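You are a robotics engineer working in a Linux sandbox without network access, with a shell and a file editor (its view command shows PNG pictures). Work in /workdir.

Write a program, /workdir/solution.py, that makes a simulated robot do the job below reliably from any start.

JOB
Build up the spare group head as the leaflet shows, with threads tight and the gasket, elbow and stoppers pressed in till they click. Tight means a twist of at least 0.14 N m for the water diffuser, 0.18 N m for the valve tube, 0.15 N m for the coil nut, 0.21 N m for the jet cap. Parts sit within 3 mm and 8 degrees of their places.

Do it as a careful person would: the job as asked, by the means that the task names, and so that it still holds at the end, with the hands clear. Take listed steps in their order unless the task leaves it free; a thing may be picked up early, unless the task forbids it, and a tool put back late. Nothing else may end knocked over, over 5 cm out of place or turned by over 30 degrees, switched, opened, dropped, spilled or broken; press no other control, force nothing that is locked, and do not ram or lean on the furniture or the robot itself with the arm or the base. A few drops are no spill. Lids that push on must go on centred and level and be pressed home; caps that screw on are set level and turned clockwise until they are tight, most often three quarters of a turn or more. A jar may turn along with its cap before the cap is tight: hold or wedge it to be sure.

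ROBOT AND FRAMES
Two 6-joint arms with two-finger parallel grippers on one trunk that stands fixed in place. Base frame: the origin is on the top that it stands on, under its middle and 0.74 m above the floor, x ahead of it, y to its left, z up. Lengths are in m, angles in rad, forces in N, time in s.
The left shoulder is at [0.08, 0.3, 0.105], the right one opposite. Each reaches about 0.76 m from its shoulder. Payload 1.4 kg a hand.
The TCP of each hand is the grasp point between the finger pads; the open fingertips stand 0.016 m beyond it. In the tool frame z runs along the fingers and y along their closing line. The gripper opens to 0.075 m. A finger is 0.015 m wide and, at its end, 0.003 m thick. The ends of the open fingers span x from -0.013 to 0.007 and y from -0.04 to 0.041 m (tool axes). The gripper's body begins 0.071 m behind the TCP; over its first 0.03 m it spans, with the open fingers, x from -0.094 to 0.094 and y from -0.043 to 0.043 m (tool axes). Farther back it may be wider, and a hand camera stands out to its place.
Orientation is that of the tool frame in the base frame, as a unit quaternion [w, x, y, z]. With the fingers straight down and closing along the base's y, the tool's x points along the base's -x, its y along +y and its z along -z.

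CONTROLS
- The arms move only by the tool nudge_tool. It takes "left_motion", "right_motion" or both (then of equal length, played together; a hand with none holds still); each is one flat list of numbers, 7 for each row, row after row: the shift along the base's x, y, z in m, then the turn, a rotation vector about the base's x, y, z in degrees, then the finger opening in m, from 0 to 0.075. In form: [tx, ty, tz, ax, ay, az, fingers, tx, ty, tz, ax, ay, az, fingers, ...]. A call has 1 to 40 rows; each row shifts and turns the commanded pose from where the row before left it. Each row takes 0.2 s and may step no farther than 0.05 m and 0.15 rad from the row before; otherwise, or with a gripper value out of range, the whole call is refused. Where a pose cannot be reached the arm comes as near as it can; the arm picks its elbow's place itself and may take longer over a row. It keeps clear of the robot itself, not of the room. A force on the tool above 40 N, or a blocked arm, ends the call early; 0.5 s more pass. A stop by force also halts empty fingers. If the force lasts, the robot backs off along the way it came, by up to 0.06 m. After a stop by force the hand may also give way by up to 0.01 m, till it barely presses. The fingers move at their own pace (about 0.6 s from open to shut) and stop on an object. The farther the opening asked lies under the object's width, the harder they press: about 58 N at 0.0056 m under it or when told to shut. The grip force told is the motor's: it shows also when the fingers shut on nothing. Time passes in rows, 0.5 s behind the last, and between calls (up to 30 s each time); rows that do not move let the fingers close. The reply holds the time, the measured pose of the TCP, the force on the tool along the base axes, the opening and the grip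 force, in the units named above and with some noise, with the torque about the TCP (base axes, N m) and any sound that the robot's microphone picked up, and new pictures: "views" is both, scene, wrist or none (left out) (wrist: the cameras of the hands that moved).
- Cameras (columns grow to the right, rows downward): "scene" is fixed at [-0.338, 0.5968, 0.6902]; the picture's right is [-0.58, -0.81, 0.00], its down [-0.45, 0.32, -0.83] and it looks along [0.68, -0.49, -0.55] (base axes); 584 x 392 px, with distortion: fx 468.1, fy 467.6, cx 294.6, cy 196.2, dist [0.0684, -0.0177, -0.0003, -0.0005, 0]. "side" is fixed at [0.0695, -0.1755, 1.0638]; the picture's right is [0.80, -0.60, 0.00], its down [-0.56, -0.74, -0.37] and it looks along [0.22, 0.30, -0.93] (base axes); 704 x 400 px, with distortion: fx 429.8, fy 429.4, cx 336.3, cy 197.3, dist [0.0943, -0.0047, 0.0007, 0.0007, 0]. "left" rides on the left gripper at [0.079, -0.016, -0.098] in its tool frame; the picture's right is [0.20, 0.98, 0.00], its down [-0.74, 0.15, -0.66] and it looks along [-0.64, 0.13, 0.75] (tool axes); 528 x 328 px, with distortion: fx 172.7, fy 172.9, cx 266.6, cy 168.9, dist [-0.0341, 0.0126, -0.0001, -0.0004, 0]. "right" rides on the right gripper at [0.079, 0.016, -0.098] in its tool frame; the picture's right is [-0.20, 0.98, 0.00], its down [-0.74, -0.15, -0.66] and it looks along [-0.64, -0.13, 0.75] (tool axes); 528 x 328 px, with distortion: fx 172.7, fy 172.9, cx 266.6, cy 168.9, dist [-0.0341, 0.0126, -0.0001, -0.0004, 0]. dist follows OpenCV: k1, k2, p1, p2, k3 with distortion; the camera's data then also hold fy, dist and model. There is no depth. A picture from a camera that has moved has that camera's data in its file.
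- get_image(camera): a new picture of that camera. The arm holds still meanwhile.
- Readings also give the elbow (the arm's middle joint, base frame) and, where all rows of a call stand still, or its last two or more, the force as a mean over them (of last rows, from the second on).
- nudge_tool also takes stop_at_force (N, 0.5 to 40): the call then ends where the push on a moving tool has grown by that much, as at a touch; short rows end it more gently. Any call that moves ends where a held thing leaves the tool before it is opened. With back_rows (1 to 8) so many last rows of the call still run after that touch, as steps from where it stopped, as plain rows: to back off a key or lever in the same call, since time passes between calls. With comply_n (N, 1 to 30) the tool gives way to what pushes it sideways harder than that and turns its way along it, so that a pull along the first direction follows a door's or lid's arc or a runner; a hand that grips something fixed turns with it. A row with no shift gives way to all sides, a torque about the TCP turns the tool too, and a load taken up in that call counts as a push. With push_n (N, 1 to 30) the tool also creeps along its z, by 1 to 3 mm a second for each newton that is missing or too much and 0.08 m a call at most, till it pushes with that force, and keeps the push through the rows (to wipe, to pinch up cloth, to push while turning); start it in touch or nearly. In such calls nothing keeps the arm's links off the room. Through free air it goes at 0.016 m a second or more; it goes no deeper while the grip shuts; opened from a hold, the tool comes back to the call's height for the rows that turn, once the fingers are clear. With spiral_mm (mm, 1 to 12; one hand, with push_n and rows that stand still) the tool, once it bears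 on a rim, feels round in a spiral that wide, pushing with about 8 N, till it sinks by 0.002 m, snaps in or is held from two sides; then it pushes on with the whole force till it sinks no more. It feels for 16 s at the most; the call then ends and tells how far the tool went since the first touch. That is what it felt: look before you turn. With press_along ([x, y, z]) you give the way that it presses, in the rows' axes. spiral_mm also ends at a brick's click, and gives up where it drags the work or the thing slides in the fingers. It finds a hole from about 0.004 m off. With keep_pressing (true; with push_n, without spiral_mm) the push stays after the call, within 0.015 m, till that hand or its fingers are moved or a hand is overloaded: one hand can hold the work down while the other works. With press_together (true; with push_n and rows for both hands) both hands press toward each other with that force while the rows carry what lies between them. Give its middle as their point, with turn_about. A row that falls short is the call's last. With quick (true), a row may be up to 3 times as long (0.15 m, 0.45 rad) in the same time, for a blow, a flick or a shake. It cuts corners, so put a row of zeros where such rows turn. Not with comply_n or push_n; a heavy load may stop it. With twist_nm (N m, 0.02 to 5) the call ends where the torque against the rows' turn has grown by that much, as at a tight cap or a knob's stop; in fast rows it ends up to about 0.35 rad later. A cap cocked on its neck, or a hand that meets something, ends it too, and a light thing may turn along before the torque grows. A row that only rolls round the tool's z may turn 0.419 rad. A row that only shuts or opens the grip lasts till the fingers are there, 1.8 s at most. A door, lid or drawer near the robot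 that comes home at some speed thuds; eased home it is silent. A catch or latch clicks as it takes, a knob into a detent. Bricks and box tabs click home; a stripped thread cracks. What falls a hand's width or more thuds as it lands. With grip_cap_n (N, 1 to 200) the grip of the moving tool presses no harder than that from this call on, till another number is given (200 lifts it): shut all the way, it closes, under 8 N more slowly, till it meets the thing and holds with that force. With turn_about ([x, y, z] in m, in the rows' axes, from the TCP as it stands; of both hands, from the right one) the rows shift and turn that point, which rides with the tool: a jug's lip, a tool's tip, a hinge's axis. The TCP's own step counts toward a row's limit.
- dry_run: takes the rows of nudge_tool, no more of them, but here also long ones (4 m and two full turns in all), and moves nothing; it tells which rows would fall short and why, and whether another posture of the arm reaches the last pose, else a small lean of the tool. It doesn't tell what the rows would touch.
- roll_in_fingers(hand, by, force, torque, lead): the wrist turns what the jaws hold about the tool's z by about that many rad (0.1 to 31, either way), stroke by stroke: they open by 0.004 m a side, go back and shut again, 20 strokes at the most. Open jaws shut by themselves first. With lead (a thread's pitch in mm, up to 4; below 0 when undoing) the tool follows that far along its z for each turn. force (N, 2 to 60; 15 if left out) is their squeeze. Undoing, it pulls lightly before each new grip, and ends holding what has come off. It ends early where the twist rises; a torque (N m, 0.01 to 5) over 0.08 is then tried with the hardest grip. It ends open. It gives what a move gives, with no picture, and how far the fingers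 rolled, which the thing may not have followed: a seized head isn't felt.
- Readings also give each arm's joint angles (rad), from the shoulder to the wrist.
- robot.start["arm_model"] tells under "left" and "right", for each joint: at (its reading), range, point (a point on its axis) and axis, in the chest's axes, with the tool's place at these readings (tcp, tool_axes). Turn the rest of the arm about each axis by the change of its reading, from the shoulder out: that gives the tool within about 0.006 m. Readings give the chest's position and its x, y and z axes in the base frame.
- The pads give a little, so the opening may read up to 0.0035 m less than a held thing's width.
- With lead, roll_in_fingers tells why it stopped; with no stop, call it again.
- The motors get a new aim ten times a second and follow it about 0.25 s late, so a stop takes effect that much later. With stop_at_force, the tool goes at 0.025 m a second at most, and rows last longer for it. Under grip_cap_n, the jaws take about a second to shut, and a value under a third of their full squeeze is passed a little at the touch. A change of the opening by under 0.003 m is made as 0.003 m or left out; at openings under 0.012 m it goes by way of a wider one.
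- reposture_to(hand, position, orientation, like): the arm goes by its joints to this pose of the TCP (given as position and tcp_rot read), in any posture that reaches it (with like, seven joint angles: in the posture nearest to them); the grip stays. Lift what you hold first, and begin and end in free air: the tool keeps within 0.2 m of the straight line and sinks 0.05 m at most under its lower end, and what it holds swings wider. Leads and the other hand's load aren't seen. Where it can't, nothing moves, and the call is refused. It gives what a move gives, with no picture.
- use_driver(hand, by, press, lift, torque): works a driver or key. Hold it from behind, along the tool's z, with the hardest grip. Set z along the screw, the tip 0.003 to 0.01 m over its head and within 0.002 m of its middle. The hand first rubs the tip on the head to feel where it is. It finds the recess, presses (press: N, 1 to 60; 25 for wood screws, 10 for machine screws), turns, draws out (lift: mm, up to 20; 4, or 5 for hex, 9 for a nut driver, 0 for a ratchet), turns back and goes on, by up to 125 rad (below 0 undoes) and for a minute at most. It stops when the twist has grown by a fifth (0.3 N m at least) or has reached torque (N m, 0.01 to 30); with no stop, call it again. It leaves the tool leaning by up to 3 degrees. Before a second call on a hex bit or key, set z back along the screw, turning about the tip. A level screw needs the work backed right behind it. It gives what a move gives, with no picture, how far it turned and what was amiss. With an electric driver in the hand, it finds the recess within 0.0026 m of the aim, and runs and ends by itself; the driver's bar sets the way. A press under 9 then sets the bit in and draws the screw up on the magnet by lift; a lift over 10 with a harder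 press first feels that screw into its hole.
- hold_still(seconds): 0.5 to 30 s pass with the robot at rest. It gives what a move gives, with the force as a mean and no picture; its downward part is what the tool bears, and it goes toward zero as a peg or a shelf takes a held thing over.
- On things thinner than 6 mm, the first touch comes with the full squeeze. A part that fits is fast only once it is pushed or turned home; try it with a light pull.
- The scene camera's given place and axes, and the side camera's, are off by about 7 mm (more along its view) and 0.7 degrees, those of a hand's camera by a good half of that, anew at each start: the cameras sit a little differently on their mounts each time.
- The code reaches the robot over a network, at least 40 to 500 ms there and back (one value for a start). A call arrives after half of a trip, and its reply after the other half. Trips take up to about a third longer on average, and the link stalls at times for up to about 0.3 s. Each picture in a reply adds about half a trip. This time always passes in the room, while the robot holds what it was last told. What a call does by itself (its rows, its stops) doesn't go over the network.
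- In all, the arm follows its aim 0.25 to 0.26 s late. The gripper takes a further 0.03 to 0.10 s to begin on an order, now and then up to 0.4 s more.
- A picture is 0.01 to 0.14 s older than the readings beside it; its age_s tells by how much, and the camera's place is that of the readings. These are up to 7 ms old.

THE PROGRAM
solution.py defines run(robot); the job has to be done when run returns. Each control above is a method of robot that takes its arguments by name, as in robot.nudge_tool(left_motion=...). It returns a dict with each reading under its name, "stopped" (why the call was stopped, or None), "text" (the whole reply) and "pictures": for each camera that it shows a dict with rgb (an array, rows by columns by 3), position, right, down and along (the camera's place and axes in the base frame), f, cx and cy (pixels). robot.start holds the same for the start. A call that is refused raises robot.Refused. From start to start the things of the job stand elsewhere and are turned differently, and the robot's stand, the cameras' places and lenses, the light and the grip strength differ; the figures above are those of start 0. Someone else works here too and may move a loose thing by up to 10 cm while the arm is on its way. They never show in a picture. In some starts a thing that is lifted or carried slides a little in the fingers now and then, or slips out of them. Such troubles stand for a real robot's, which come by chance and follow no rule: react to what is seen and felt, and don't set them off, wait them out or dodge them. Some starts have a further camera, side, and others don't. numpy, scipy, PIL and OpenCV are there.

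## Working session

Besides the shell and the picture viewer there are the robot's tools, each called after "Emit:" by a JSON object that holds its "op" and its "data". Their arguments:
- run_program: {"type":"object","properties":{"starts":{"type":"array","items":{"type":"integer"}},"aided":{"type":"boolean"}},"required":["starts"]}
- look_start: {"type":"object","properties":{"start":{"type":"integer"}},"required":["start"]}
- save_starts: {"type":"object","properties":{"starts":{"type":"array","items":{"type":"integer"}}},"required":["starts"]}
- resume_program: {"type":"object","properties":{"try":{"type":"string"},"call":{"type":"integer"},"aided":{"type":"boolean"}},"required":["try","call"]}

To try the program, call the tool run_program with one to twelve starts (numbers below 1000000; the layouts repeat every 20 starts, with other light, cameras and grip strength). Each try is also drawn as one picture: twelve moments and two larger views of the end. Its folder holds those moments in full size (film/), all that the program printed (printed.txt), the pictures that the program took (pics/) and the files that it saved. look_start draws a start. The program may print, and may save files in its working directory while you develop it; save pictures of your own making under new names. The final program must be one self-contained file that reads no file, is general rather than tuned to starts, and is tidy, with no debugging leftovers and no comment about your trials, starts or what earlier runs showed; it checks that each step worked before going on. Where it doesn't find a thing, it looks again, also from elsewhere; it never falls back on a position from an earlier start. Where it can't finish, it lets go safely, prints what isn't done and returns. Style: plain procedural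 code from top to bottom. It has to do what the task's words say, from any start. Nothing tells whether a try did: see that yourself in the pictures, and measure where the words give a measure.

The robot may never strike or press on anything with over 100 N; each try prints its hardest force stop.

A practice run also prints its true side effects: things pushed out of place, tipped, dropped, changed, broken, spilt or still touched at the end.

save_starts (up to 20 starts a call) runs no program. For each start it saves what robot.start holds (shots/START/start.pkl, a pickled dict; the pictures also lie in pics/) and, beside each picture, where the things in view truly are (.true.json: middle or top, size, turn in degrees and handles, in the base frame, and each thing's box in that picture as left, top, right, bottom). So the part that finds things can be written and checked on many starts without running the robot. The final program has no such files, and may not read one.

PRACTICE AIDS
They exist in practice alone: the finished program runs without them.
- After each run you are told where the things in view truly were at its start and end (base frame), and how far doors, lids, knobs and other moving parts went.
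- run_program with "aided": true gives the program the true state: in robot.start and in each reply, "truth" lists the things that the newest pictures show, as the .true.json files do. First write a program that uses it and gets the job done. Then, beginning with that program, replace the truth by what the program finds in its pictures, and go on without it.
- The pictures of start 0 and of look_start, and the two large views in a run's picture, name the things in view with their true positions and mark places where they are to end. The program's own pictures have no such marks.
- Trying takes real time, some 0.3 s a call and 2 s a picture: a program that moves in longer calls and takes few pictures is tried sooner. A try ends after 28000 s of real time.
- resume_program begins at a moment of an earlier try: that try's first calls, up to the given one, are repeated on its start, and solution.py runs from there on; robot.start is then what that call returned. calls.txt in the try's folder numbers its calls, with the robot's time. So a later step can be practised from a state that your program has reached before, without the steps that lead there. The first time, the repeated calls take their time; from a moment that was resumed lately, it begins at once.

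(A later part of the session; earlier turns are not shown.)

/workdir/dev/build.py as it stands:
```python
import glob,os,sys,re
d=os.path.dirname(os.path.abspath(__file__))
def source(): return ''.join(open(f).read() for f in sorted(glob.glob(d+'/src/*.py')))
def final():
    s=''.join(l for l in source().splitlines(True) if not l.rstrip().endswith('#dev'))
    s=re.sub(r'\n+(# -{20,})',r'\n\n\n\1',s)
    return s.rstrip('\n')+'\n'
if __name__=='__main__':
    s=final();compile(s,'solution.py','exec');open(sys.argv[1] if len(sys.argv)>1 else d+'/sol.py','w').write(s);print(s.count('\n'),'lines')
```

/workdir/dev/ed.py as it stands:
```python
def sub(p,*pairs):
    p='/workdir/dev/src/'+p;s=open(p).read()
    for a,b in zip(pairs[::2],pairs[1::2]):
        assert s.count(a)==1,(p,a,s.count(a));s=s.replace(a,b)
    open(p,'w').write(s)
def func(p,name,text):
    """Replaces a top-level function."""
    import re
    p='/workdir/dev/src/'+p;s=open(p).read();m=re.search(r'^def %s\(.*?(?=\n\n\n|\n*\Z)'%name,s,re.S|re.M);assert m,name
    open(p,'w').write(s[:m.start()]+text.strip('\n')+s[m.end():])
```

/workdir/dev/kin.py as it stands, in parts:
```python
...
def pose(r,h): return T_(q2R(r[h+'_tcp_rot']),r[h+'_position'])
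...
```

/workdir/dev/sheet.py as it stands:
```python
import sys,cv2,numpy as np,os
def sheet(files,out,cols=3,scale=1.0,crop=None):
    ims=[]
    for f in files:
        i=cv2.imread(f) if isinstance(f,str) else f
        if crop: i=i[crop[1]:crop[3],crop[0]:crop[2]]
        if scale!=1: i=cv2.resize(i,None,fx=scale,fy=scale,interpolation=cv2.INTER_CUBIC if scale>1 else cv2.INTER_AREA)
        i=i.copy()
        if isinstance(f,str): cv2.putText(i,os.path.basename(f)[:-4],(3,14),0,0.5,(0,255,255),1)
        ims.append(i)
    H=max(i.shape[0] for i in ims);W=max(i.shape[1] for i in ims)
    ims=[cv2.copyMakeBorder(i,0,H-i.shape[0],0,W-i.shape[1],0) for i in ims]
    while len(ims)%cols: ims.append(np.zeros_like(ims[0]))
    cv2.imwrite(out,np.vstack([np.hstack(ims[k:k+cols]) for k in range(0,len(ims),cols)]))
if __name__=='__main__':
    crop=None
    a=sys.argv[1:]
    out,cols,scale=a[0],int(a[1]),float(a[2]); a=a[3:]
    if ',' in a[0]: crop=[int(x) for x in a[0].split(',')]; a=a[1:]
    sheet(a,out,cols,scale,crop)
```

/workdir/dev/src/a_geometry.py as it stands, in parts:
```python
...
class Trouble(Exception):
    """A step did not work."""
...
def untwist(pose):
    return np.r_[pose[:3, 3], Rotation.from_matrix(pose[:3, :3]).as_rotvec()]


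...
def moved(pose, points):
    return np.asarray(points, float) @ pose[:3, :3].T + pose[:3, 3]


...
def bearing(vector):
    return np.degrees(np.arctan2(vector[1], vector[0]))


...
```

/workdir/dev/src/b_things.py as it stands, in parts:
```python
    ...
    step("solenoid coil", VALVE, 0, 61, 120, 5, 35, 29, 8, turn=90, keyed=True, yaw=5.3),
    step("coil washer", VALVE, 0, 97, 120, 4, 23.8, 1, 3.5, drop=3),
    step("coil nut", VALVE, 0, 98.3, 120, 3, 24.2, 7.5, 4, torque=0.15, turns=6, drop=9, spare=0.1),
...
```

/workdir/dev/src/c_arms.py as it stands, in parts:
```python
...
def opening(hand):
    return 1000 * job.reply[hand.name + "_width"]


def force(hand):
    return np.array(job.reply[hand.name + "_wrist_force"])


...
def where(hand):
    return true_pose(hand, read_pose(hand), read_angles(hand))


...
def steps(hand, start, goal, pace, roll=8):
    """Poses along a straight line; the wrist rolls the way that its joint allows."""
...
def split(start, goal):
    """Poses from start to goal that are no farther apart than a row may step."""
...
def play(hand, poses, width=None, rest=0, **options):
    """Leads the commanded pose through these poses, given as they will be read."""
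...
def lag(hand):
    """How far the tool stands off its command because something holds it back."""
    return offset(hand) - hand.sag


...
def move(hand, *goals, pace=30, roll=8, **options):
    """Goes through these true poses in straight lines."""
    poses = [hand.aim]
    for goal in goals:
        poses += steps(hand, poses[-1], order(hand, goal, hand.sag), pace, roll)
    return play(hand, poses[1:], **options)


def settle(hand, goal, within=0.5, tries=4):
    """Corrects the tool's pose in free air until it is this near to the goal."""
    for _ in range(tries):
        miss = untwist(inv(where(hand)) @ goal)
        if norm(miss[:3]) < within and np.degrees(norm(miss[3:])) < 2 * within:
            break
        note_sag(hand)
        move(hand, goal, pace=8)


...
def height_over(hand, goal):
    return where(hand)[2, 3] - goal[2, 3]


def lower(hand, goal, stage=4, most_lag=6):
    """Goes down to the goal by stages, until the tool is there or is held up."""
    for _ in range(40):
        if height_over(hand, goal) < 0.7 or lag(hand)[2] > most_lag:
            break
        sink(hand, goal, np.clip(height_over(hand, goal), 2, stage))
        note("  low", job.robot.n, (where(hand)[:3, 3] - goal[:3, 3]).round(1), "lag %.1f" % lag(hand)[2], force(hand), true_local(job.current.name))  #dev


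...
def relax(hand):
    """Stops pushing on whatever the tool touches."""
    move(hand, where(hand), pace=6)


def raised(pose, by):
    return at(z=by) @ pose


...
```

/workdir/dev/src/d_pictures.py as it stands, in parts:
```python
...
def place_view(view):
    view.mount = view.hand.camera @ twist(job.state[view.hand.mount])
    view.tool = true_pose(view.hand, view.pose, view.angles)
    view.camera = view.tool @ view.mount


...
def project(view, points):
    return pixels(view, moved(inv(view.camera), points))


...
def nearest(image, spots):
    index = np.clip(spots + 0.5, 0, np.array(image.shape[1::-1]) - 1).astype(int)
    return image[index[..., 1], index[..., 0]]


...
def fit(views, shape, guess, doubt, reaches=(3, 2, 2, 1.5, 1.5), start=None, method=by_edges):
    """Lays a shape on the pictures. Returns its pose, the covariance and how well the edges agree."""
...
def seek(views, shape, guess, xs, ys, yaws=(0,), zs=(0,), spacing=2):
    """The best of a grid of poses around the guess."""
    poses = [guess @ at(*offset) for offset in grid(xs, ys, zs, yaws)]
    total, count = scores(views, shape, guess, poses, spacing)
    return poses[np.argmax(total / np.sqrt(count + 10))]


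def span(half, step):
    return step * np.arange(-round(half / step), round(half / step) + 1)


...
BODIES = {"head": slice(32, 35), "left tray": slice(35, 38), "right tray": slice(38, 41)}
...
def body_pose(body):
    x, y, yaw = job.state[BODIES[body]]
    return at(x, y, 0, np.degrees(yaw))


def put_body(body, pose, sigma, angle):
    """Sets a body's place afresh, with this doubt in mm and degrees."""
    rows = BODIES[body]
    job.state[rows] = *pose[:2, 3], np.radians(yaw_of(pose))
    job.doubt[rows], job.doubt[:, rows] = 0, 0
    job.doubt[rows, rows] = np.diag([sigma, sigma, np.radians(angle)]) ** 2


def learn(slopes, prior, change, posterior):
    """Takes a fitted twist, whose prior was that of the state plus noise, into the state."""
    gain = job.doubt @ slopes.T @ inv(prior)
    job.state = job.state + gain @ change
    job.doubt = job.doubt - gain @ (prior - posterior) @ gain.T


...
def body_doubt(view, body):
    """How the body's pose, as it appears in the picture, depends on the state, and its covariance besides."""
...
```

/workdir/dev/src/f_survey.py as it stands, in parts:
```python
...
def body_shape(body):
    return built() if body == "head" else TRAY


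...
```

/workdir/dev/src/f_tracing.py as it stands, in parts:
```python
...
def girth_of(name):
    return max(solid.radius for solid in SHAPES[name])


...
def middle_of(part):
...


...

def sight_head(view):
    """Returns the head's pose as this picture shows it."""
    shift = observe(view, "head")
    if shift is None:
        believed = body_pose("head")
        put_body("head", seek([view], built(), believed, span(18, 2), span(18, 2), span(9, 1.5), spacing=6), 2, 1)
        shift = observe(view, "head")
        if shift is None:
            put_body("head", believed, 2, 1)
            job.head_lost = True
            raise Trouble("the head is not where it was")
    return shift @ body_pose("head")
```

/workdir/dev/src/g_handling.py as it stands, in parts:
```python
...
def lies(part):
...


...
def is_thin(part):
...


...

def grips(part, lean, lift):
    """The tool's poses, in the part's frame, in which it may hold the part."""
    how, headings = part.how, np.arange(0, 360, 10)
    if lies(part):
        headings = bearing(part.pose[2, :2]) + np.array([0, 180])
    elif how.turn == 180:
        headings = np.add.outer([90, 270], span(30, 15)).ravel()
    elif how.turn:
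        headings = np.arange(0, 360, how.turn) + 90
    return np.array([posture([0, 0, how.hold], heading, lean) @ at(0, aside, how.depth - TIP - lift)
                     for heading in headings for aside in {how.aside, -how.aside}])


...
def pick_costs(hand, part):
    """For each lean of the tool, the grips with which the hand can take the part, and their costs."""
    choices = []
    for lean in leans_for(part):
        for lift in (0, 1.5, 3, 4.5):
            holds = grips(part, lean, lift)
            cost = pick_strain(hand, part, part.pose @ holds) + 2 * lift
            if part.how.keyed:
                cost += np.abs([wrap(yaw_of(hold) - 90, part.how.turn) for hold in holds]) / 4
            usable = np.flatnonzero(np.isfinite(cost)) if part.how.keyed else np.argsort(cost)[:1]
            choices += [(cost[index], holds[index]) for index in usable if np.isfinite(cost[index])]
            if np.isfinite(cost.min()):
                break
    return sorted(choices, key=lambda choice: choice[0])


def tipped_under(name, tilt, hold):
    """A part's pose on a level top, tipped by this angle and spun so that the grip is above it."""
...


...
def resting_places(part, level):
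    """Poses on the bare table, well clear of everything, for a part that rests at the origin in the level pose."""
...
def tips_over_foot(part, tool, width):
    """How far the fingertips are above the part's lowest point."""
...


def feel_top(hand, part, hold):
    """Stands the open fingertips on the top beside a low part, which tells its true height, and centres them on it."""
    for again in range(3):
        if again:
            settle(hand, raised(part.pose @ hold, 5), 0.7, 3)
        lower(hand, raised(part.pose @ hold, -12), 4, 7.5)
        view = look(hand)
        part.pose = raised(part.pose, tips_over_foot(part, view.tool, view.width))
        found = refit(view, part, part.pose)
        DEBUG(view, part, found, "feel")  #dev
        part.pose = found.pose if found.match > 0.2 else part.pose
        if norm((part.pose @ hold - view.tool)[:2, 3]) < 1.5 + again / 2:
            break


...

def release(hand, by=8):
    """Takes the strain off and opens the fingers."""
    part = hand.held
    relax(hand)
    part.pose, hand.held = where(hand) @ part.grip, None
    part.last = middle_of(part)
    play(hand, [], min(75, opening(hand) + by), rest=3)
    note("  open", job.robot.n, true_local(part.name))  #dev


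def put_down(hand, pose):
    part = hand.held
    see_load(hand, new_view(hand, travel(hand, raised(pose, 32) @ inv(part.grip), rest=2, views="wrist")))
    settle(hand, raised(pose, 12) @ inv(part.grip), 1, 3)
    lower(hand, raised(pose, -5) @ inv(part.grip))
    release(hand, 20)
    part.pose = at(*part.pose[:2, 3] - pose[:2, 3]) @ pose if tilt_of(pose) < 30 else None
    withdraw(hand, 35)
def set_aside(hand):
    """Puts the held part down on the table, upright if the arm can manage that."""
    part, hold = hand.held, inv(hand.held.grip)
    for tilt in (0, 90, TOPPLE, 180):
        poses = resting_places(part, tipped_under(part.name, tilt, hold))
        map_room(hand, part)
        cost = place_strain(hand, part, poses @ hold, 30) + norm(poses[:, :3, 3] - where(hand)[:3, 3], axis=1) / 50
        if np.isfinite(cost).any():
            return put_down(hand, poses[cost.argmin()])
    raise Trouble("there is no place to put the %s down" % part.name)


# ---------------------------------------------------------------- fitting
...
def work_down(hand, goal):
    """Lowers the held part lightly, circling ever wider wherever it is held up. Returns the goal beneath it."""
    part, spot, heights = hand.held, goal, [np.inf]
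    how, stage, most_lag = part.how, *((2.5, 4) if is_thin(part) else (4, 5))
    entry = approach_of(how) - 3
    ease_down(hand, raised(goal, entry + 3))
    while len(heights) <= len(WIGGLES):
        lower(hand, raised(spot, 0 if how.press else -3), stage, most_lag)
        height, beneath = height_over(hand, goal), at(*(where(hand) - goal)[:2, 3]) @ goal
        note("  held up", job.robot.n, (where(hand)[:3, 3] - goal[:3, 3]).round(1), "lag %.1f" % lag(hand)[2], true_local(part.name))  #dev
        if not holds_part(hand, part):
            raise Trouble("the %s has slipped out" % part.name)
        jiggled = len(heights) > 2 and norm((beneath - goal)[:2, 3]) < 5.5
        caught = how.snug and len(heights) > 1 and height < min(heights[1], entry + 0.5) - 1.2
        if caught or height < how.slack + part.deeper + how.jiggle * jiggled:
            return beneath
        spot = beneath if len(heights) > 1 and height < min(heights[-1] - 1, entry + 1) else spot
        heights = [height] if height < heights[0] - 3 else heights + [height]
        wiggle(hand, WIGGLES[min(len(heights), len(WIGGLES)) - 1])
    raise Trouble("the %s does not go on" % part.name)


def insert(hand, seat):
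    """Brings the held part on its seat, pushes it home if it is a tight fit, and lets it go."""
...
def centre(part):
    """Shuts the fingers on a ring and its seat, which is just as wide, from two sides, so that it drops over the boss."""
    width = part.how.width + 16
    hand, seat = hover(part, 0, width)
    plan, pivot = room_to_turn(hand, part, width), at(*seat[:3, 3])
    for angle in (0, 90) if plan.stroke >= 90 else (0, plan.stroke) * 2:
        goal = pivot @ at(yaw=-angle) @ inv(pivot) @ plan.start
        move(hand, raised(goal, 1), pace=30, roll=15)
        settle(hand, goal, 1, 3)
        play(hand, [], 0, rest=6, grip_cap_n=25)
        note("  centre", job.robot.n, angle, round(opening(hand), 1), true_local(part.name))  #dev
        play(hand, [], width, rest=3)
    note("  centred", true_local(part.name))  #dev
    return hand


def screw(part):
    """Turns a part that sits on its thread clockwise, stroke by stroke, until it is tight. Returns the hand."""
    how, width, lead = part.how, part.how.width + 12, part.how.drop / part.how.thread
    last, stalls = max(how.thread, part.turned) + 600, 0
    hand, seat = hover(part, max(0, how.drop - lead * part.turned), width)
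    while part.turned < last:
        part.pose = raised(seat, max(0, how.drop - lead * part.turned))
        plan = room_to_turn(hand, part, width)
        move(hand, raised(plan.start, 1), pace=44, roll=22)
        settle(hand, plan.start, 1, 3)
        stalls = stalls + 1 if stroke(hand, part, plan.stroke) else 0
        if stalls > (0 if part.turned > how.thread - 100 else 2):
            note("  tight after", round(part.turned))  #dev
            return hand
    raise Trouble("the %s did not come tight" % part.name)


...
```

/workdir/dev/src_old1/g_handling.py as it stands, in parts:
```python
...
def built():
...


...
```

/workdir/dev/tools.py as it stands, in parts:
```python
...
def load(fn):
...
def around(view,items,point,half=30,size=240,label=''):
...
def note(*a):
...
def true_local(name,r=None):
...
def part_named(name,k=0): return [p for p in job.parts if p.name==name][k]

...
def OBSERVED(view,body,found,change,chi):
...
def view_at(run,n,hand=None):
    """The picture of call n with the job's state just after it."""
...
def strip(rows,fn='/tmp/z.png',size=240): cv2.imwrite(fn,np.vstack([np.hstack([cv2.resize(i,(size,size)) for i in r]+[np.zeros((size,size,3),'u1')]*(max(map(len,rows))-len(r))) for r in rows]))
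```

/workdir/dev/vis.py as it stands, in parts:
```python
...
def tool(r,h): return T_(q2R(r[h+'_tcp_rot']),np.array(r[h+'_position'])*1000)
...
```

```bash
cd /workdir; J=1 python dev/lg.py 049_43 right 690 704 "red stopper" 2>&1 | cut -c1-200; echo; J=1 python dev/lg.py 049_39 right 349 357 "jet cap" 2>&1 | cut -c1-260; echo;  J=1 python dev/lg.py 046_43 right 591 597 "coil nut" 2>&1 | cut -c1-260; cat dev/lg.py
```

```text
690 1388.4 1 [-0.   0.5  3.3] w29 -> [ 249.  -416.5   21.9] [ 0.   0.5 -0.2] 29.1 [-35. -24. 149.  28.  80. -23.] <-110.9 335.2 z6-26 y14 t0> 
691 1389.7 3 [ 3.7 -3.2 -4. ] w29 -> [ 248.8 -417.7   21.2] [-3.4  3.6  6.5] 28.9 [-35. -24. 149.  28.  80. -23.] <-110.9 335.2 z6-26 y14 t0> 
692 1390.9 2 [ 0.2 -0.6 -4. ] w29 -> [ 249.  -417.2   21.1] [-4.   2.9 12.7] 28.9 [-35. -24. 149.  27.  80. -23.] <-110.9 335.2 z6-26 y14 t0> 
693 1392.0 2 [ 0.  0. -4.] w29 -> [ 249.  -416.6   20.8] [-7.6  3.4 18.1] 28.8 [-35. -25. 150.  27.  80. -23.] <-110.9 335.2 z6-26 y14 t0> 
694 1393.2 2 [ 0.  0. -4.] w29 -> [ 248.2 -416.3   18.6] [-8.8  5.6 19.9] 28.7 [-35. -24. 150.  26.  80. -23.] <-110.9 335.2 z6-26 y14 t0> 
695 1394.3 2 [0. 0. 0.] w29 -> [ 248.2 -416.3   18.5] [-8.9  5.4 20.6] 28.7 [-35. -24. 150.  27.  80. -23.] <-110.9 335.2 z6-26 y14 t0> 
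696 1395.4 1 [ 3.5 -2.4  4.9] w29 -> [ 248.7 -416.6   19.4] [-9.5  4.7 16.8] 28.8 [-35. -24. 150.  27.  80. -23.] <-110.9 335.2 z6-26 y14 t0> 
697 1396.3 1 [ 3.  -2.1  4. ] w29 -> [ 249.3 -417.4   20.5] [-9.9  5.7 17.9] 28.7 [-35. -23. 149.  27.  80. -23.] <-110.9 335.2 z6-26 y14 t0> 
698 1397.2 1 [ 2.4 -1.3  2.9] w29 -> [ 249.7 -417.1   20.9] [-7.9  5.8 13.6] 28.7 [-35. -24. 149.  28.  80. -23.] <-110.9 335.2 z6-26 y14 t0> 
699 1398.5 3 [ 2.5 -1.9 -4. ] w29 -> [ 249.3 -417.    20. ] [-9.9  5.5 19.1] 28.7 [-35. -23. 149.  27.  80. -23.] <-110.9 335.2 z6-26 y14 t0> 
700 1399.7 2 [ 1.5 -1.9 -4. ] w29 -> [ 248.7 -416.9   18.6] [-12.    7.2  26.1] 28.6 [-35. -24. 150.  27.  80. -23.] <-110.9 335.2 z6-26 y14 t0> 
701 1400.8 2 [ 0.  0. -4.] w29 -> [ 248.8 -416.4   18.4] [-14.    8.4  32.6] 28.5 [-35. -24. 150.  26.  80. -23.] <-110.9 335.2 z6-26 y14 t0> 
702 1402.0 2 [ 0.  0. -4.] w29 -> [ 243.6 -412.4   21.4] [-2.4  1.6  5.5] 28.9 [-35. -25. 150.  29.  80. -23.] <-110.9 335.2 z6-26 y14 t0> stopped in row 2 (right hand): the force on the tool passed i
703 1403.8 5 [-0.  0.  0.] w29 -> [ 243.7 -412.6   21.3] [-2.8  1.9  6.6] 28.9 [-35. -25. 150.  29.  80. -23.] <-110.9 335.2 z6-26 y14 t0> 
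704 1405.3 3 [0. 0. 0.] w37 -> [ 244.  -410.    21.6] [-3.   3.5  7.1] 36.7 [-35. -25. 149.  29.  79. -23.] <-110.9 335.2 z6-26 y14 t0> 

349 760.2 1 [ 0.1 -0.3 -2.3] w41 -> [145.8 121.6  84.7] [0.2 0.  0. ] 41.2 [  84.   28.   79.   69.   91. -108.] <64.4 0.3 z54-80 y-47 t0> 
350 761.1 1 [0.8 0.7 1.5] w41 -> [145.7 122.   85.2] [-0.4  0.  -0.4] 41.2 [  84.   28.   78.   69.   91. -107.] <64.4 0.3 z54-80 y-47 t0> 
351 762.1 1 [0.9 0.3 1. ] w41 -> [145.5 123.   86.4] [ 0.2 -0.6 -0.2] 41.2 [  85.   28.   78.   69.   91. -107.] <64.4 0.3 z54-80 y-47 t0> 
352 764.1 5 [0. 0. 0.] w0 -> [146.8 121.4  86.6] [ 0.2 -0.4  0.5] 28.2 [  84.   28.   78.   69.   91. -107.] <64.4 0.3 z54-80 y-54 t0> 
353 767.2 12 [ 0.1  1.7 -2.1] w0 -> [148.9 120.2  84.3] [ 1.1 -0.5  1.9] 27.9 [ 72.  29.  77.  70.  89. 105.] <64.4 0.3 z53-80 y82 t0> 
354 768.6 2 [0. 0. 0.] w41 -> [148.2 124.4  84.2] [-0.3  0.3 -0.3] 40.9 [ 72.  29.  77.  69.  90. 105.] <64.4 0.3 z54-80 y82 t0> 
355 771.8 33 [-0.1 -1.7  2.4] w41 -> [148.  124.4  84.7] [-0.3 -1.3 -1.1] 40.9 [74. 50. 43. 87. 88. 29.] <64.4 0.3 z54-80 y87 t0> right hand out of reach, approached as far as the arm can: row 12 (row 12: joint 4 at its end (1 is at the shoulder); short by 0.0
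356 773.5 5 [-0. -0. -0.] w41 -> [147.8 124.6  84.9] [ 0.5 -0.5  0.2] 40.9 [74. 50. 43. 87. 88. 29.] <64.4 0.3 z54-80 y87 t0> 
357 775.1 3 [0. 0. 0.] w49 -> [148.6 127.1  83.3] [ 0.2 -0.2 -0.3] 49.0 [75. 50. 42. 87. 88. 29.] <64.4 0.3 z54-80 y87 t0> 

591 1116.6 1 [  0.1   0.2 -11. ] w36 -> [230.2  31.4 134.9] [ 0.3  1.1 -0.1] 36.2 [  70.   17.   84.   77.   91. -106.] <8.2 0.4 z107-117 y148 t0> 
592 1117.5 1 [ 0.8 -0.5 -1.4] w36 -> [231.   30.3 134.2] [-0.5 -0.6  0.2] 36.2 [  70.   17.   84.   77.   91. -106.] <8.2 0.4 z107-117 y148 t0> 
593 1119.5 5 [0. 0. 0.] w0 -> [230.8  30.4 134.3] [-0.5 -0.4 -0.3] 23.6 [  70.   17.   84.   77.   91. -106.] <8.2 0.4 z107-117 y148 t0> 
594 1122.6 12 [ 0.6  0.7 -2.4] w0 -> [230.6  28.7 130.9] [0.5 1.7 0.9] 23.6 [ 56.  17.  83.  78.  91. 104.] <8.2 0.4 z107-116 y-76 t0> 
595 1124.0 2 [0. 0. 0.] w36 -> [231.5  29.9 131. ] [ 0.4  1.6 -0.1] 36.7 [ 56.  17.  84.  77.  91. 104.] <8.2 0.4 z107-116 y-76 t0> 
596 1127.4 31 [-0.6 -0.7  2.5] w36 -> [229.7  30.3 132.4] [-0.7 -2.2 -0.8] 36.7 [61. 34. 59. 87. 89. 11.] <8.2 0.4 z107-116 y-76 t0> right hand out of reach, approached as far as the arm can: row 13 (row 13: joint 4 at its end (1 is at the shoulder); short by 
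597 1129.2 5 [-0. -0.  0.] w36 -> [230.5  29.8 132.4] [-1.  -1.2 -1.1] 36.7 [61. 34. 59. 87. 89. 11.] <8.2 0.4 z107-116 y-76 t0> 
import sys; sys.path.insert(0,'/workdir/dev')
from tools import *
run=glob.glob('/workdir/runs/'+sys.argv[1]+'*')[0] if '_' not in sys.argv[1] else '/workdir/runs/%03d_start%s'%(int(sys.argv[1].split('_')[0]),sys.argv[1].split('_')[1])
h=sys.argv[2];a,b=int(sys.argv[3]),int(sys.argv[4]);names=sys.argv[5:]
offline(pickle.load(open('/workdir/shots/0/start.pkl','rb')));last=None
for n,nm,kw,r in load(run+'/log.pkl'):
    job.reply={**job.reply,**r}
    if truth('spare group head'): job.true_head=truth('spare group head')[0]
    if a<=n<=b:
        t=' '.join(true_local(x) for x in names)
        if os.environ.get('CH'):
            if t!=last: print(n,t)
            last=t;continue
        m=np.reshape(kw.get(h+'_motion',np.zeros(7)),(-1,7))
        print(n,'%.1f'%r['clock'],len(m),(1000*m[:,:3].sum(0)).round(1),'w%.0f'%(1000*m[-1,6]),'->',(1000*np.array(r[h+'_position'])).round(1),np.array(r[h+'_wrist_force']),'%.1f'%(1000*r[h+'_width']),*([np.degrees(read_angles(getattr(job,h))).round()] if os.environ.get('J') else []),t,extra_text(r)[:200])
```

```bash
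cd /workdir; awk "/STEP coil washer/{f=1;print;next} /^STEP/{f=0} f" runs/049_start42/notes.txt | grep -v "  low [0-9]" | cut -c1-170 | head -70; awk "/STEP jet strainer/{f=1;print;next} /^STEP/{f=0} f" runs/049_start37/notes.txt | grep -v "  low [0-9]" | cut -c1-170 | head -60
```

```text
STEP coil washer 526 clock 1029.2 21:24:47
 plan 526 left cost 4.2 lean 15 direct
   obs right tray m0.51 n168 [-2.3  2.5  1.8 -0.5 -0.1  0.4] chi 13
  pick m0.67 n80 err [ 0.6 -2.6  0.9] yaw 90 tilt 0.0/0
  gripped 535 21.6 33.7 [-0.4  1.3 -5.1]
  low m0.55 n56 err [ 1.2 -3.6  1.4] yaw 91 tilt 0.1/0
  held [0.5 0. ]:0.53 m0.50 n56 err [ 1.4 -2.9  1.1] yaw 91 tilt 0.3/0
  held [0.5 0. ]:0.48 m0.46 n56 err [ 6.3 -1.4 -1.9] yaw 91 tilt 0.3/1
   obs head m0.49 n643 [-0.2 -0.7 -0.2 -0.4  0.4  0.1] chi 3
  held [0.5 0. ]:0.51 m0.48 n56 err [ 5.7 -1.9 -1.9] yaw 91 tilt 0.3/1
   obs head m0.51 n662 [-0.4 -0.5  0.  -0.3  0.4  0.1] chi 2
  over 541 <10.1 4.8 z124-127 y-142 t1>
  held up 545 [ 0.9 -0.3 17.6] lag 4.6 <10.4 3.8 z119-122 y-142 t2>
  held up 550 [ 2.5 -1.2  7.3] lag 4.3 <9.0 1.4 z109-112 y-142 t2>
  held up 551 [ 2.3 -1.8  7.2] lag 4.3 <9.0 1.4 z109-111 y-142 t2>
  held up 552 [ 2.3 -1.9  7.2] lag 4.3 <9.0 1.4 z109-111 y-142 t2>
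  held up 554 [ 2.1 -2.3  6.9] lag 6.4 <9.0 1.4 z108-111 y-142 t2>
  held up 555 [ 2.2 -2.7  6.6] lag 6.1 <9.2 0.4 z108-111 y-142 t2>
  held up 556 [ 3.2 -2.1  6.4] lag 5.9 <9.2 0.4 z108-111 y-142 t2>
  held up 557 [ 2.3 -2.3  6.7] lag 6.3 <9.2 0.4 z108-111 y-142 t2>
  held up 558 [ 2.3 -2.2  6.9] lag 6.4 <9.2 0.4 z108-111 y-142 t2>
TROUBLE 559 the coil washer does not go on <9.2 0.4 z108-111 y-142 t2>
  held [1. 0.]:0.49 m0.44 n56 err [ 5.6 -2.7 -2.4] yaw 91 tilt 0.1/2
   obs head m0.48 n636 [-1.6  0.4 -0.5  0.   0.5 -0. ] chi 2
  held [1. 0.]:0.49 m0.43 n56 err [ 4.6 -2.5 -1.6] yaw 91 tilt 0.1/1
   obs head m0.50 n660 [-1.1  0.3 -0.1  0.   0.4 -0.1] chi 1
  over 568 <9.1 4.5 z126-129 y-142 t2>
  held up 572 [ 1.   0.1 17.9] lag 4.4 <9.4 3.6 z119-122 y-143 t2>
  held up 575 [ 2.2 -1.2 13.3] lag 4.8 <9.0 1.4 z115-118 y-142 t2>
  held up 577 [ 2.9 -0.6 10.9] lag 4.9 <9.0 1.4 z112-115 y-142 t2>
  held up 579 [ 2.2 -1.   8.1] lag 4.7 <9.0 1.4 z110-112 y-142 t2>
  held up 581 [ 2.5 -1.6  7.1] lag 6.2 <7.7 2.1 z109-112 y-142 t2>
  held up 582 [ 3.1 -1.5  6.7] lag 5.8 <9.2 0.4 z108-111 y-142 t2>
  held up 583 [ 2.8 -1.7  6.7] lag 5.8 <9.2 0.4 z108-111 y-142 t2>
  held up 584 [ 2.6 -2.   6.6] lag 5.7 <9.0 1.4 z108-111 y-142 t1>
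  held up 585 [ 2.7 -1.6  6.7] lag 5.8 <9.0 1.4 z108-111 y-142 t2>
  held up 586 [ 2.5 -1.6  6.7] lag 5.8 <9.0 1.4 z109-111 y-142 t2>
  held up 587 [ 2.6 -1.6  6.8] lag 5.9 <9.0 1.4 z109-111 y-142 t1>
TROUBLE 588 the coil washer does not go on <9.0 1.4 z109-111 y-142 t0>
TROUBLE 590 there is no place to put the coil washer down <7.7 2.1 z136-138 y-142 t0>
TROUBLE 592 there is no place to put the coil washer down <8.7 2.3 z164-167 y-142 t1>
TROUBLE 594 there is no place to put the coil washer down <9.0 1.4 z193-196 y-142 t1>
TROUBLE 596 there is no place to put the coil washer down <8.2 0.1 z222-225 y-142 t3>
TROUBLE 598 there is no place to put the coil washer down <5.3 -0.6 z250-257 y-143 t9>
TROUBLE 600 there is no place to put the coil washer down <4.4 -0.9 z278-287 y-143 t15>
END 602 1212.8 ['coil washer', 'coil nut', 'drain elbow', 'red stopper', 'red stopper']
STEP jet strainer 227 clock 480.4 21:05:40
 plan 227 right cost 0.0 lean 0 direct
   obs right tray m0.77 n186 [-0.9 -1.3 -1.5 -0.3  0.6 -0.1] chi 5
  pick m0.31 n55 err [-13.8 -14.7  -1.1] yaw 163 tilt 0.0/0
  gripped 237 15.0 25.2 [ 0.8  0.7 -0.8]
  low m0.32 n37 err [-13.6 -13.8  -1.2] yaw 163 tilt 0.2/0
  held [0. 0.]:0.42 m0.42 n37 err [-12.3 -14.4  -1.4] yaw 163 tilt 0.1/0
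  #239 nudge_tool: stopped in row 20 (right hand): the held thing left the tool; the commanded pose is now the measured one
TROUBLE 239 stopped in row 20 (right hand): the held thing left the tool; the commanded pose is now the measured one <155.0 -90.0 z0-19 y-102 t87>
   obs head m0.50 n507 [-0.8 -0.2  0.8 -0.3  0.6 -0.2] chi 3
   obs head m0.51 n427 [-0.4 -0.3  0.   0.4  0.4 -0.1] chi 5
   obs right tray m0.67 n131 [ 0.4  0.  -3.   0.6  0.2  0.1] chi 3
  candidate [366. -93.   8.] 0.50 <150.0 -67.0 z-2-18 y99 t90>
   obs head m0.50 n347 [-1.6 -1.7  0.2  0.3  0.1 -0. ] chi 6
   obs right tray m0.66 n133 [ 1.2  0.6 -3.2  0.7  0.1  0.4] chi 4
  candidate [367. -93.   8.] 0.51 <150.0 -67.0 z-2-18 y99 t90>
   obs head m0.51 n427 [-0.3 -0.2  0.5  0.4  0.3  0.1] chi 3
   obs right tray m0.65 n136 [ 0.6  1.2 -1.9  0.4  0.1  0. ] chi 2
  candidate [366. -90.   8.] 0.49 <150.0 -67.0 z-2-18 y99 t90>
   obs head m0.46 n423 [-0.7 -0.1  0.  -0.1  0.5  0. ] chi 2
   obs left tray m0.82 n95 [ 0.7 -1.1  1.3  0.  -0.1 -0.2] chi 2
   obs right tray m0.75 n150 [ 2.   2.  -0.3  0.  -0.1  0.3] chi 5
   obs right tray m0.70 n181 [ 0.4  0.3 -0.4 -0.2  0.2 -0. ] chi 3
  candidate [ 373. -291.   14.] 0.31 <150.0 -67.0 z-2-18 y99 t90>
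   obs left tray m0.75 n166 [-1.6  2.9 -1.2  0.8  0.3 -0.2] chi 6
  candidate [399. 147.  14.] 0.37 <150.0 -67.0 z-2-18 y99 t90>
   obs left tray m0.74 n166 [-0.4  1.7 -0.6  0.5  0.5  0.1] chi 4
  candidate [398. 143.  14.] 0.38 <150.0 -67.0 z-2-18 y99 t90>
   obs head m0.40 n488 [ 0.5  1.1  0.3  0.4 -0.3 -0.2] chi 3
   obs left tray m0.61 n121 [-1.1 -0.3 -1.5  0.   0.6 -0.2] chi 3
   obs right tray m0.77 n107 [-2.3 -1.8 -1.9 -0.7  0.6  0. ] chi 6
   obs head m0.52 n429 [-0.4  0.   0.   0.4  0.3  0.2] chi 3
   obs right tray m0.62 n134 [-0.2  0.1 -1.1  0.3  0.2  0.1] chi 1
  candidate [366. -92.   7.] 0.53 <150.0 -67.0 z-2-18 y99 t90>
   obs left tray m0.78 n149 [ 1.3  0.8  0.7  0.4  0.2 -0.3] chi 4
  candidate [396. 189.  14.] 0.28 <150.0 -67.0 z-2-18 y99 t90>
   obs left tray m0.68 n166 [-0.5  0.9 -0.2  0.2 -0.1  0.1] chi 1
  candidate [400. 199.  14.] 0.29 <150.0 -67.0 z-2-18 y99 t90>
  found jet strainer [377. -90.   7.] tilt 90 merit 0.53
TROUBLE 310 neither arm can bring the jet strainer to the head <150.0 -67.0 z-2-18 y99 t90>
   obs head m0.48 n394 [-1.8  2.   0.   0.3 -0.1  0.1] chi 5
  candidate [366. -92.   7.] 0.54 <150.0 -67.0 z-2-18 y99 t90>
  candidate [387. -88.   7.] 0.50 <150.0 -67.0 z-2-18 y99 t90>
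  candidate [ 372. -105.    8.] 0.38 <150.0 -67.0 z-2-18 y99 t90>
   obs head m0.45 n652 [-0.8 -0.7  1.6 -0.1  0.4  0.2] chi 2
   obs left tray m0.55 n92 [-1.4 -2.   0.1 -0.   0.3  0.2] chi 4
   obs right tray m0.73 n152 [ 0.7  0.5 -0.1  0.   0.1  0.1] chi 1
   obs head m0.51 n427 [ 0.  -0.9  0.3  0.2  0.2  0.1] chi 2
   obs right tray m0.62 n132 [-0.5 -1.  -0.6  0.2  0.1 -0.2] chi 3
  candidate [365. -89.   7.] 0.49 <150.0 -67.0 z-2-18 y99 t90>
   obs head m0.48 n354 [-0.1 -0.2  0.5  0.2  0.2 -0.2] chi 1
   obs right tray m0.63 n133 [ 0.7 -0.4 -0.5  0.3  0.   0.3] chi 4
  candidate [387. -89.   7.] 0.54 <150.0 -67.0 z-2-18 y99 t90>
   obs head m0.50 n335 [-0.4 -0.6  0.5  0.2  0.3 -0.1] chi 2
   obs right tray m0.66 n135 [ 0.6 -0.2 -1.1  0.4  0.1  0.2] chi 3
  candidate [366. -92.   7.] 0.54 <150.0 -67.0 z-2-18 y99 t90>
   obs head m0.42 n478 [ 1.4  2.1 -0.4  0.1 -0.2 -0.2] chi 4
   obs left tray m0.65 n122 [-0.9 -0.1 -0.9  0.2  0.6 -0.2] chi 2
   obs right tray m0.78 n109 [-2.5 -0.4 -1.5 -0.4  0.6  0.2] chi 4
   obs head m0.51 n428 [-0.1 -0.   0.1  0.3  0.3  0.1] chi 2
```

```bash
cd /workdir; cat > dev/t56.py <<'EOF'
import sys; sys.path.insert(0,'/workdir/dev')
from tools import *
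run='049_start37'
log=load('/workdir/runs/'+run+'/log.pkl')
ns=[e[0] for e in log if 240<e[0]<330 and e[3]['pictures']]
ims=[]
for n in ns:
    v=view_at(run,n);p=np.array([377,-90,7.])
    d=norm(v.camera[:3,3]-p);u=project(v,p)
    if d<190 and nearest(v.free,u[None])[0]: ims.append((d,around(v,[],p,22,240,'%d %.0f'%(n,d))))
ims=[i for d,i in sorted(ims,key=lambda t:t[0])][:10]
strip([ims[:5],ims[5:]])
EOF
python dev/t56.py; ls runs/049_start37 | head -30
```

```text
calls.txt
dbg_134_water_diffuser.png
dbg_158_shower_cup.png
dbg_197_blue_gasket.png
dbg_227_flow_jet.png
dbg_531_end.png
film
film.png
ground.pkl
log.pkl
notes.txt
pics
printed.txt
snaps.pkl
solution.py
```

View /tmp/z.png

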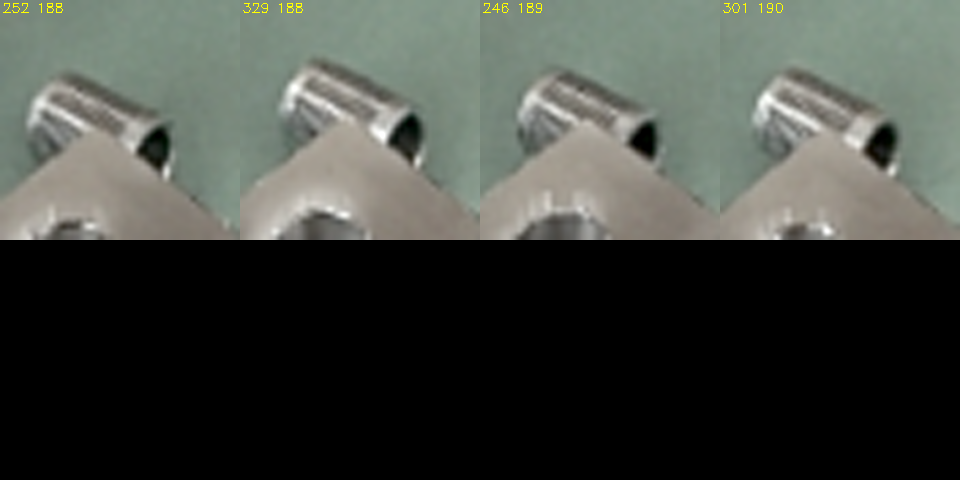

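```bash
cd /workdir; cat > dev/t57.py <<'EOF'
import sys; sys.path.insert(0,'/workdir/dev')
from tools import *
rows=[]
for name in ('jet_strainer','valve_plunger'):
    fs=sorted(glob.glob('/workdir/runs/049_*/dbg_*_%s.png'%name))[:3]
    for f in fs[:2]:
        im=cv2.imread(f);print(f,im.shape)
EOF
python dev/t57.py
cat > dev/t57.py <<'EOF'
import sys; sys.path.insert(0,'/workdir/dev')
from tools import *
rows=[]
for name in ('jet strainer','valve plunger'):
  row=[]
  for run in ('049_start36','049_start45','049_start49'):
    L=open('/workdir/runs/'+run+'/notes.txt').read().split('\n')
    n0=int([l for l in L if l.startswith('STEP '+name)][0].split()[3])
    log=load('/workdir/runs/'+run+'/log.pkl')
    ns=[e[0] for e in log if n0<e[0]<n0+16 and e[3]['pictures']]
    v=view_at(run,ns[0]);p=part_named(name);c=middle_of(p)
    row.append(around(v,[],c,26,240,'%d'%ns[0]))
    v=view_at(run,ns[2]);p=part_named(name);c=moved(v.tool@p.grip,[0,0,12])
    row.append(around(v,[],c,26,240,'%d'%ns[2]))
  rows.append(row)
strip(rows)
EOF
python dev/t57.py; grep -l "valve plunger" shots/*/pics/*.true.json | head -2; python - <<'EOF'
import json,glob
f=glob.glob('/workdir/shots/0/**/*.true.json',recursive=True);print(f)
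for t in json.load(open([x for x in f if 'side' in x][0])):
    if isinstance(t,dict) and t['name'] in('valve plunger','jet strainer','leaflet'): print(t)
EOF
```

```text
/workdir/runs/049_start36/dbg_296_jet_strainer.png (258, 2064, 3)
/workdir/runs/049_start39/dbg_248_jet_strainer.png (516, 2064, 3)
/workdir/runs/049_start36/dbg_484_valve_plunger.png (518, 2072, 3)
/workdir/runs/049_start39/dbg_469_valve_plunger.png (259, 1813, 3)
shots/0/pics/000_left.true.json
shots/0/pics/000_right.true.json
['/workdir/shots/0/pics/000_side.true.json', '/workdir/shots/0/pics/000_scene.true.json', '/workdir/shots/0/pics/000_right.true.json', '/workdir/shots/0/pics/000_left.true.json']Traceback (most recent call last):
  File "/workdir/dev/t57.py", line 11, in <module>
    v=view_at(run,ns[0]);p=part_named(name);c=middle_of(p)
                                              ~~~~~~~~~^^^
  File "/workdir/dev/src/f_tracing.py", line 113, in middle_of
    return moved(part.pose, [0, 0, height_of(part.name) / 2])
  File "/workdir/dev/src/a_geometry.py", line 55, in moved
    return np.asarray(points, float) @ pose[:3, :3].T + pose[:3, 3]
                                       ~~~~^^^^^^^^
TypeError: 'NoneType' object is not subscriptable
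```

View /tmp/z.png

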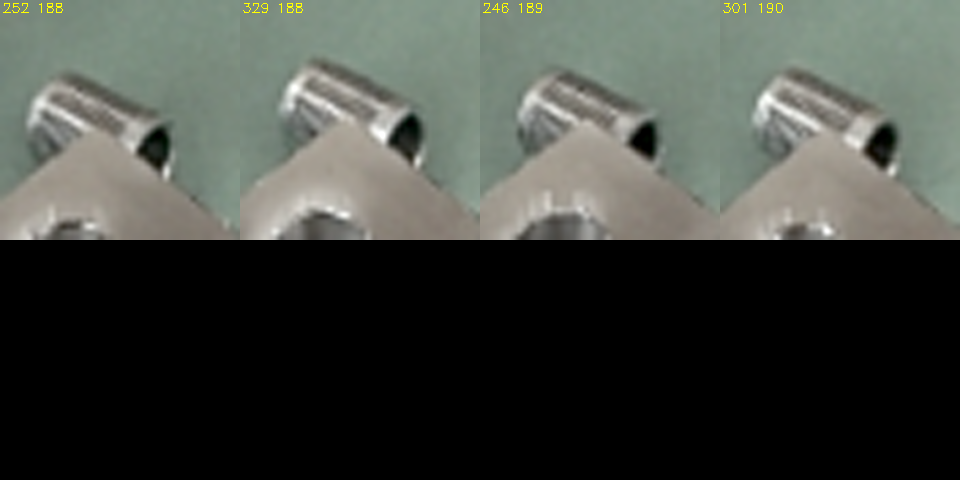

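```bash
cd /workdir; cat > dev/t57.py <<'EOF'
import sys; sys.path.insert(0,'/workdir/dev')
from tools import *
rows=[]
for name in ('jet strainer','valve plunger'):
  row=[]
  for run in ('049_start36','049_start45','049_start49'):
    L=open('/workdir/runs/'+run+'/notes.txt').read().split('\n')
    n0=int([l for l in L if l.startswith('STEP '+name)][0].split()[3])
    log=load('/workdir/runs/'+run+'/log.pkl')
    ns=[e[0] for e in log if n0<e[0]<n0+60 and e[3]['pictures']];a=b=0
    for n in ns:
        v=view_at(run,n);ps=[p for p in job.parts if p.name==name]
        if not ps: break
        p=ps[0]
        if p.pose is not None and not a and norm(v.tool[:3,3]-middle_of(p))<60: row.append(around(v,[],middle_of(p),26,240,'%d'%n));a=1
        if v.hand.held is not None and not b: row.append(around(v,[],moved(v.tool@p.grip,[0,0,12]),26,240,'%d'%n));b=1
  rows.append(row)
strip(rows)
EOF
python dev/t57.py; python - <<'EOF'
import json,glob
d=json.load(open('/workdir/shots/0/pics/000_side.true.json'));d=d.get('things',d) if isinstance(d,dict) else d
for t in d:
    if t['name'] in('valve plunger','jet strainer','leaflet'): print(t)
EOF
```

```text
{'name': 'valve plunger', 'centre': [0.298, 0.504, 0.014], 'size': [0.011, 0.011, 0.028], 'yaw': 43.0, 'tilt': 0, 'foot_top_z': [0.0, 0.028]}
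{'name': 'jet strainer', 'centre': [0.315, -0.344, 0.011], 'size': [0.016, 0.016, 0.022], 'yaw': 28.0, 'tilt': 0, 'foot_top_z': [0.0, 0.022]}
```

View /tmp/z.png

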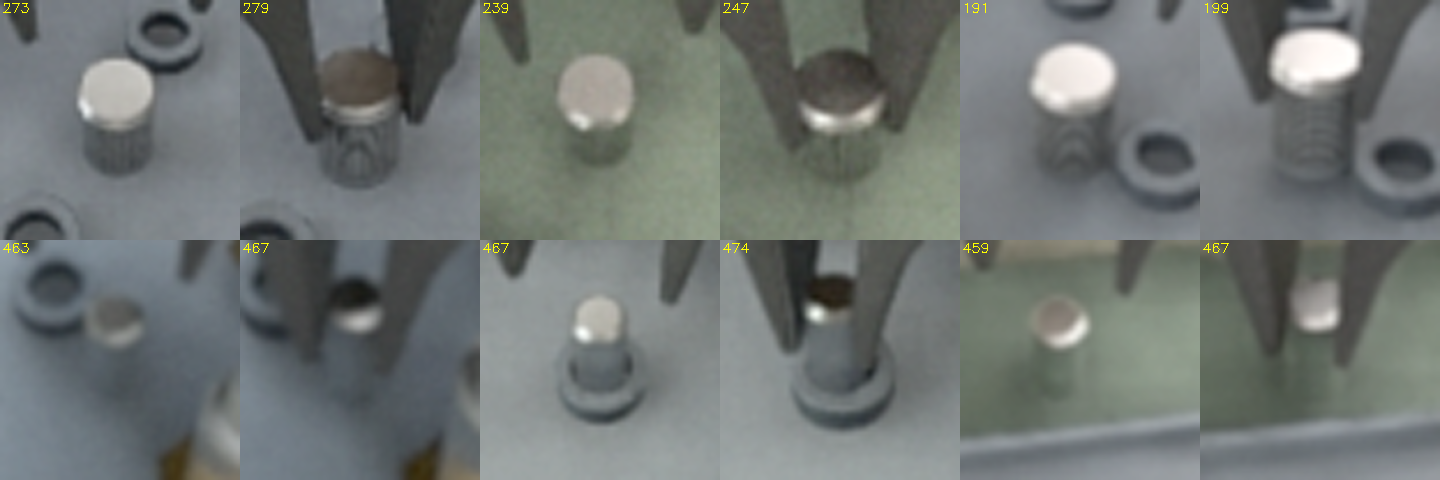

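```bash
cd /workdir; cat > /tmp/e.py <<'EOF'
import sys; sys.path.insert(0,'/workdir/dev')
from ed import *
# 1. release
func('g_handling.py','release','''
def release(hand, by=8):
    """Takes the strain off and opens the fingers; a little higher up if they have no room to open."""
    part, width = hand.held, opening(hand)
    for again in range(3):
        if again:
            play(hand, [], 0, rest=4)
        relax(hand)
        if again:
            settle(hand, raised(where(hand), 3.5), 1, 3)
        part.pose, hand.held = where(hand) @ part.grip, None
        part.last = middle_of(part)
        play(hand, [], min(75, width + by), rest=3)
        note("  open", job.robot.n, round(opening(hand) - width, 1), true_local(part.name))  #dev
        if opening(hand) > width + 4 or part.clicked:
            break
''')
# 2. head
func('d_pictures.py','observe','''
def locate(view, body):
    """Fits a body in one picture, near where it is believed to be."""
    place_view(view)
    slopes, noise = body_doubt(view, body)
    believed, prior = body_pose(body), slopes @ job.doubt @ slopes.T + 2 * noise
    found = fit([view], body_shape(body), believed, prior, (8, 5, 3, 2), method=by_colour)
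    if body == "head":
        shifted = seek([view], built(), believed, span(8, 2), span(8, 2), span(1, 1), span(4, 2), 4)
        fits = [fit([view], built(), believed, prior, start=start) for start in (believed, found.pose, shifted)]
        found = max(fits, key=lambda one: one.total)
    found.slopes, found.prior, found.change = slopes, prior, untwist(inv(believed) @ found.pose)
    OBSERVED(view, body, found, found.change, found.change @ inv(prior) @ found.change)  #dev
    if found.change @ inv(prior) @ found.change > 100:
        found.match = 0
    return found


def observe(view, body, found=None):
    """Learns from a body in one picture. Returns the shift from where things near it are believed to be to where this
    camera sees them, or None if the body is not there."""
    found = found or locate(view, body)
    if found.match < 0.2:
        return None
    seen = inv(view.camera) @ found.pose
    learn(found.slopes, found.prior, found.change, found.doubt)
    job.doubt = job.doubt + job.drift
    place_view(view)
    return view.camera @ seen @ inv(body_pose(body))
''')
func('f_tracing.py','sight_head','''
def sight_head(view):
    """Returns the head's pose as this picture shows it. If it matches poorly, it is sought farther off."""
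    found = locate(view, "head")
    if found.match < 0.38:
        believed = job.state.copy(), job.doubt.copy()
        put_body("head", seek([view], built(), found.pose, span(18, 2), span(18, 2), span(9, 1.5), spacing=6), 3, 1.5)
        farther = locate(view, "head")
        if farther.match > max(0.2, found.match + 0.06):
            found = farther
            note("  head moved", (job.state - believed[0])[BODIES["head"]] * [1, 1, 57.3])  #dev
        else:
            job.state, job.doubt = believed
    shift = observe(view, "head", found)
    if shift is None:
        job.head_lost = True
        raise Trouble("the head is not where it was")
    return shift @ body_pose("head")
''')
# 4. rolls for lying grips
sub('g_handling.py','''def grips(part, lean, lift):
    """The tool's poses, in the part's frame, in which it may hold the part."""
    how, headings = part.how, np.arange(0, 360, 10)
    if lies(part):
        headings = bearing(part.pose[2, :2]) + np.array([0, 180])
''','''def grips(part, lean, lift, rolls=(0,)):
    """The tool's poses, in the part's frame, in which it may hold the part; rolled round its axis if it lies."""
    how, headings = part.how, np.arange(0, 360, 10)
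    if lies(part):
        headings = bearing(part.pose[2, :2]) + np.add.outer([0, 180], rolls).ravel()
''','holds = grips(part, lean, lift)\n','holds = grips(part, lean, lift, span(24, 8))\n',
# 5. washer, set aside
'norm((beneath - goal)[:2, 3]) < 5.5','norm((beneath - goal)[:2, 3]) < max(5.5, girth_of(part.name) * is_thin(part))',
'''        poses = resting_places(part, tipped_under(part.name, tilt, hold))
        map_room''','''        level = SimpleNamespace(name=part.name, pose=tipped_under(part.name, tilt, hold))
        poses = resting_places(part, raised(level.pose, max(0, -tips_over_foot(level, level.pose @ hold, opening(hand)))))
        map_room''',
'''            return put_down(hand, poses[cost.argmin()])
''','''            put_down(hand, poses[cost.argmin()])
            part.pose = None
            return
''',
# 6. unload before trying again
'''        if again:
            settle(hand, raised(part.pose @ hold, 5), 0.7, 3)
''','''        if again:
            move(hand, raised(part.pose @ hold, 5), pace=6)
            settle(hand, raised(part.pose @ hold, 5), 0.7, 3)
''')
sub('b_things.py','23.8, 1, 3.5, drop=3)','23.8, 1, 3.5, drop=3, jiggle=7)')
sub('c_arms.py','if height_over(hand, goal) < 0.7 or lag(hand)[2] > most_lag:','if height_over(hand, goal) < 0.7 or lag(hand)[2] > most_lag or force(hand)[2] > 18:',
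'''def settle(hand, goal,''','''def swivel(hand, goal):
    """Turns the open hand round what stands between its fingers."""
    move(hand, *steps(hand, where(hand), goal, 44, 20), pace=48, roll=24)


def settle(hand, goal,''')
sub('g_handling.py','move(hand, raised(goal, 1), pace=30, roll=15)','swivel(hand, raised(goal, 1))','move(hand, raised(plan.start, 1), pace=44, roll=22)','swivel(hand, raised(plan.start, 1))')
EOF
python /tmp/e.py; grep -n "def back_off\b" dev/src/*; grep -n "def inspect" dev/src/*; cat dev/t52.py | head -30
```

```text
dev/src/h_job.py:37:def back_off(hand, part):
dev/src/g_handling.py:394:def inspect(part, views):
import sys,glob,re,collections
R=collections.defaultdict(list)
for f in sorted(sum([glob.glob('/workdir/runs/%s_start*/notes.txt'%r) for r in sys.argv[1:]],[])):
    cur=None;hue=None
    for l in open(f):
        if l.startswith('STEP'): cur=re.match(r'STEP (\D+)',l).group(1).strip()
        if l.startswith('  hue'): hue=float(re.findall(r'[\d.]+',l)[0])
        if l.startswith('  inspect'):
            m=[float(x) for x in re.findall(r'-?\d+\.\d*',l.split(']')[0])]
            R[cur].append('%s:%.2f/%s'%(f.split('start')[1].split('/')[0],max(m[:6]),hue))
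for k,v in R.items(): print(k,' '.join(v))
```

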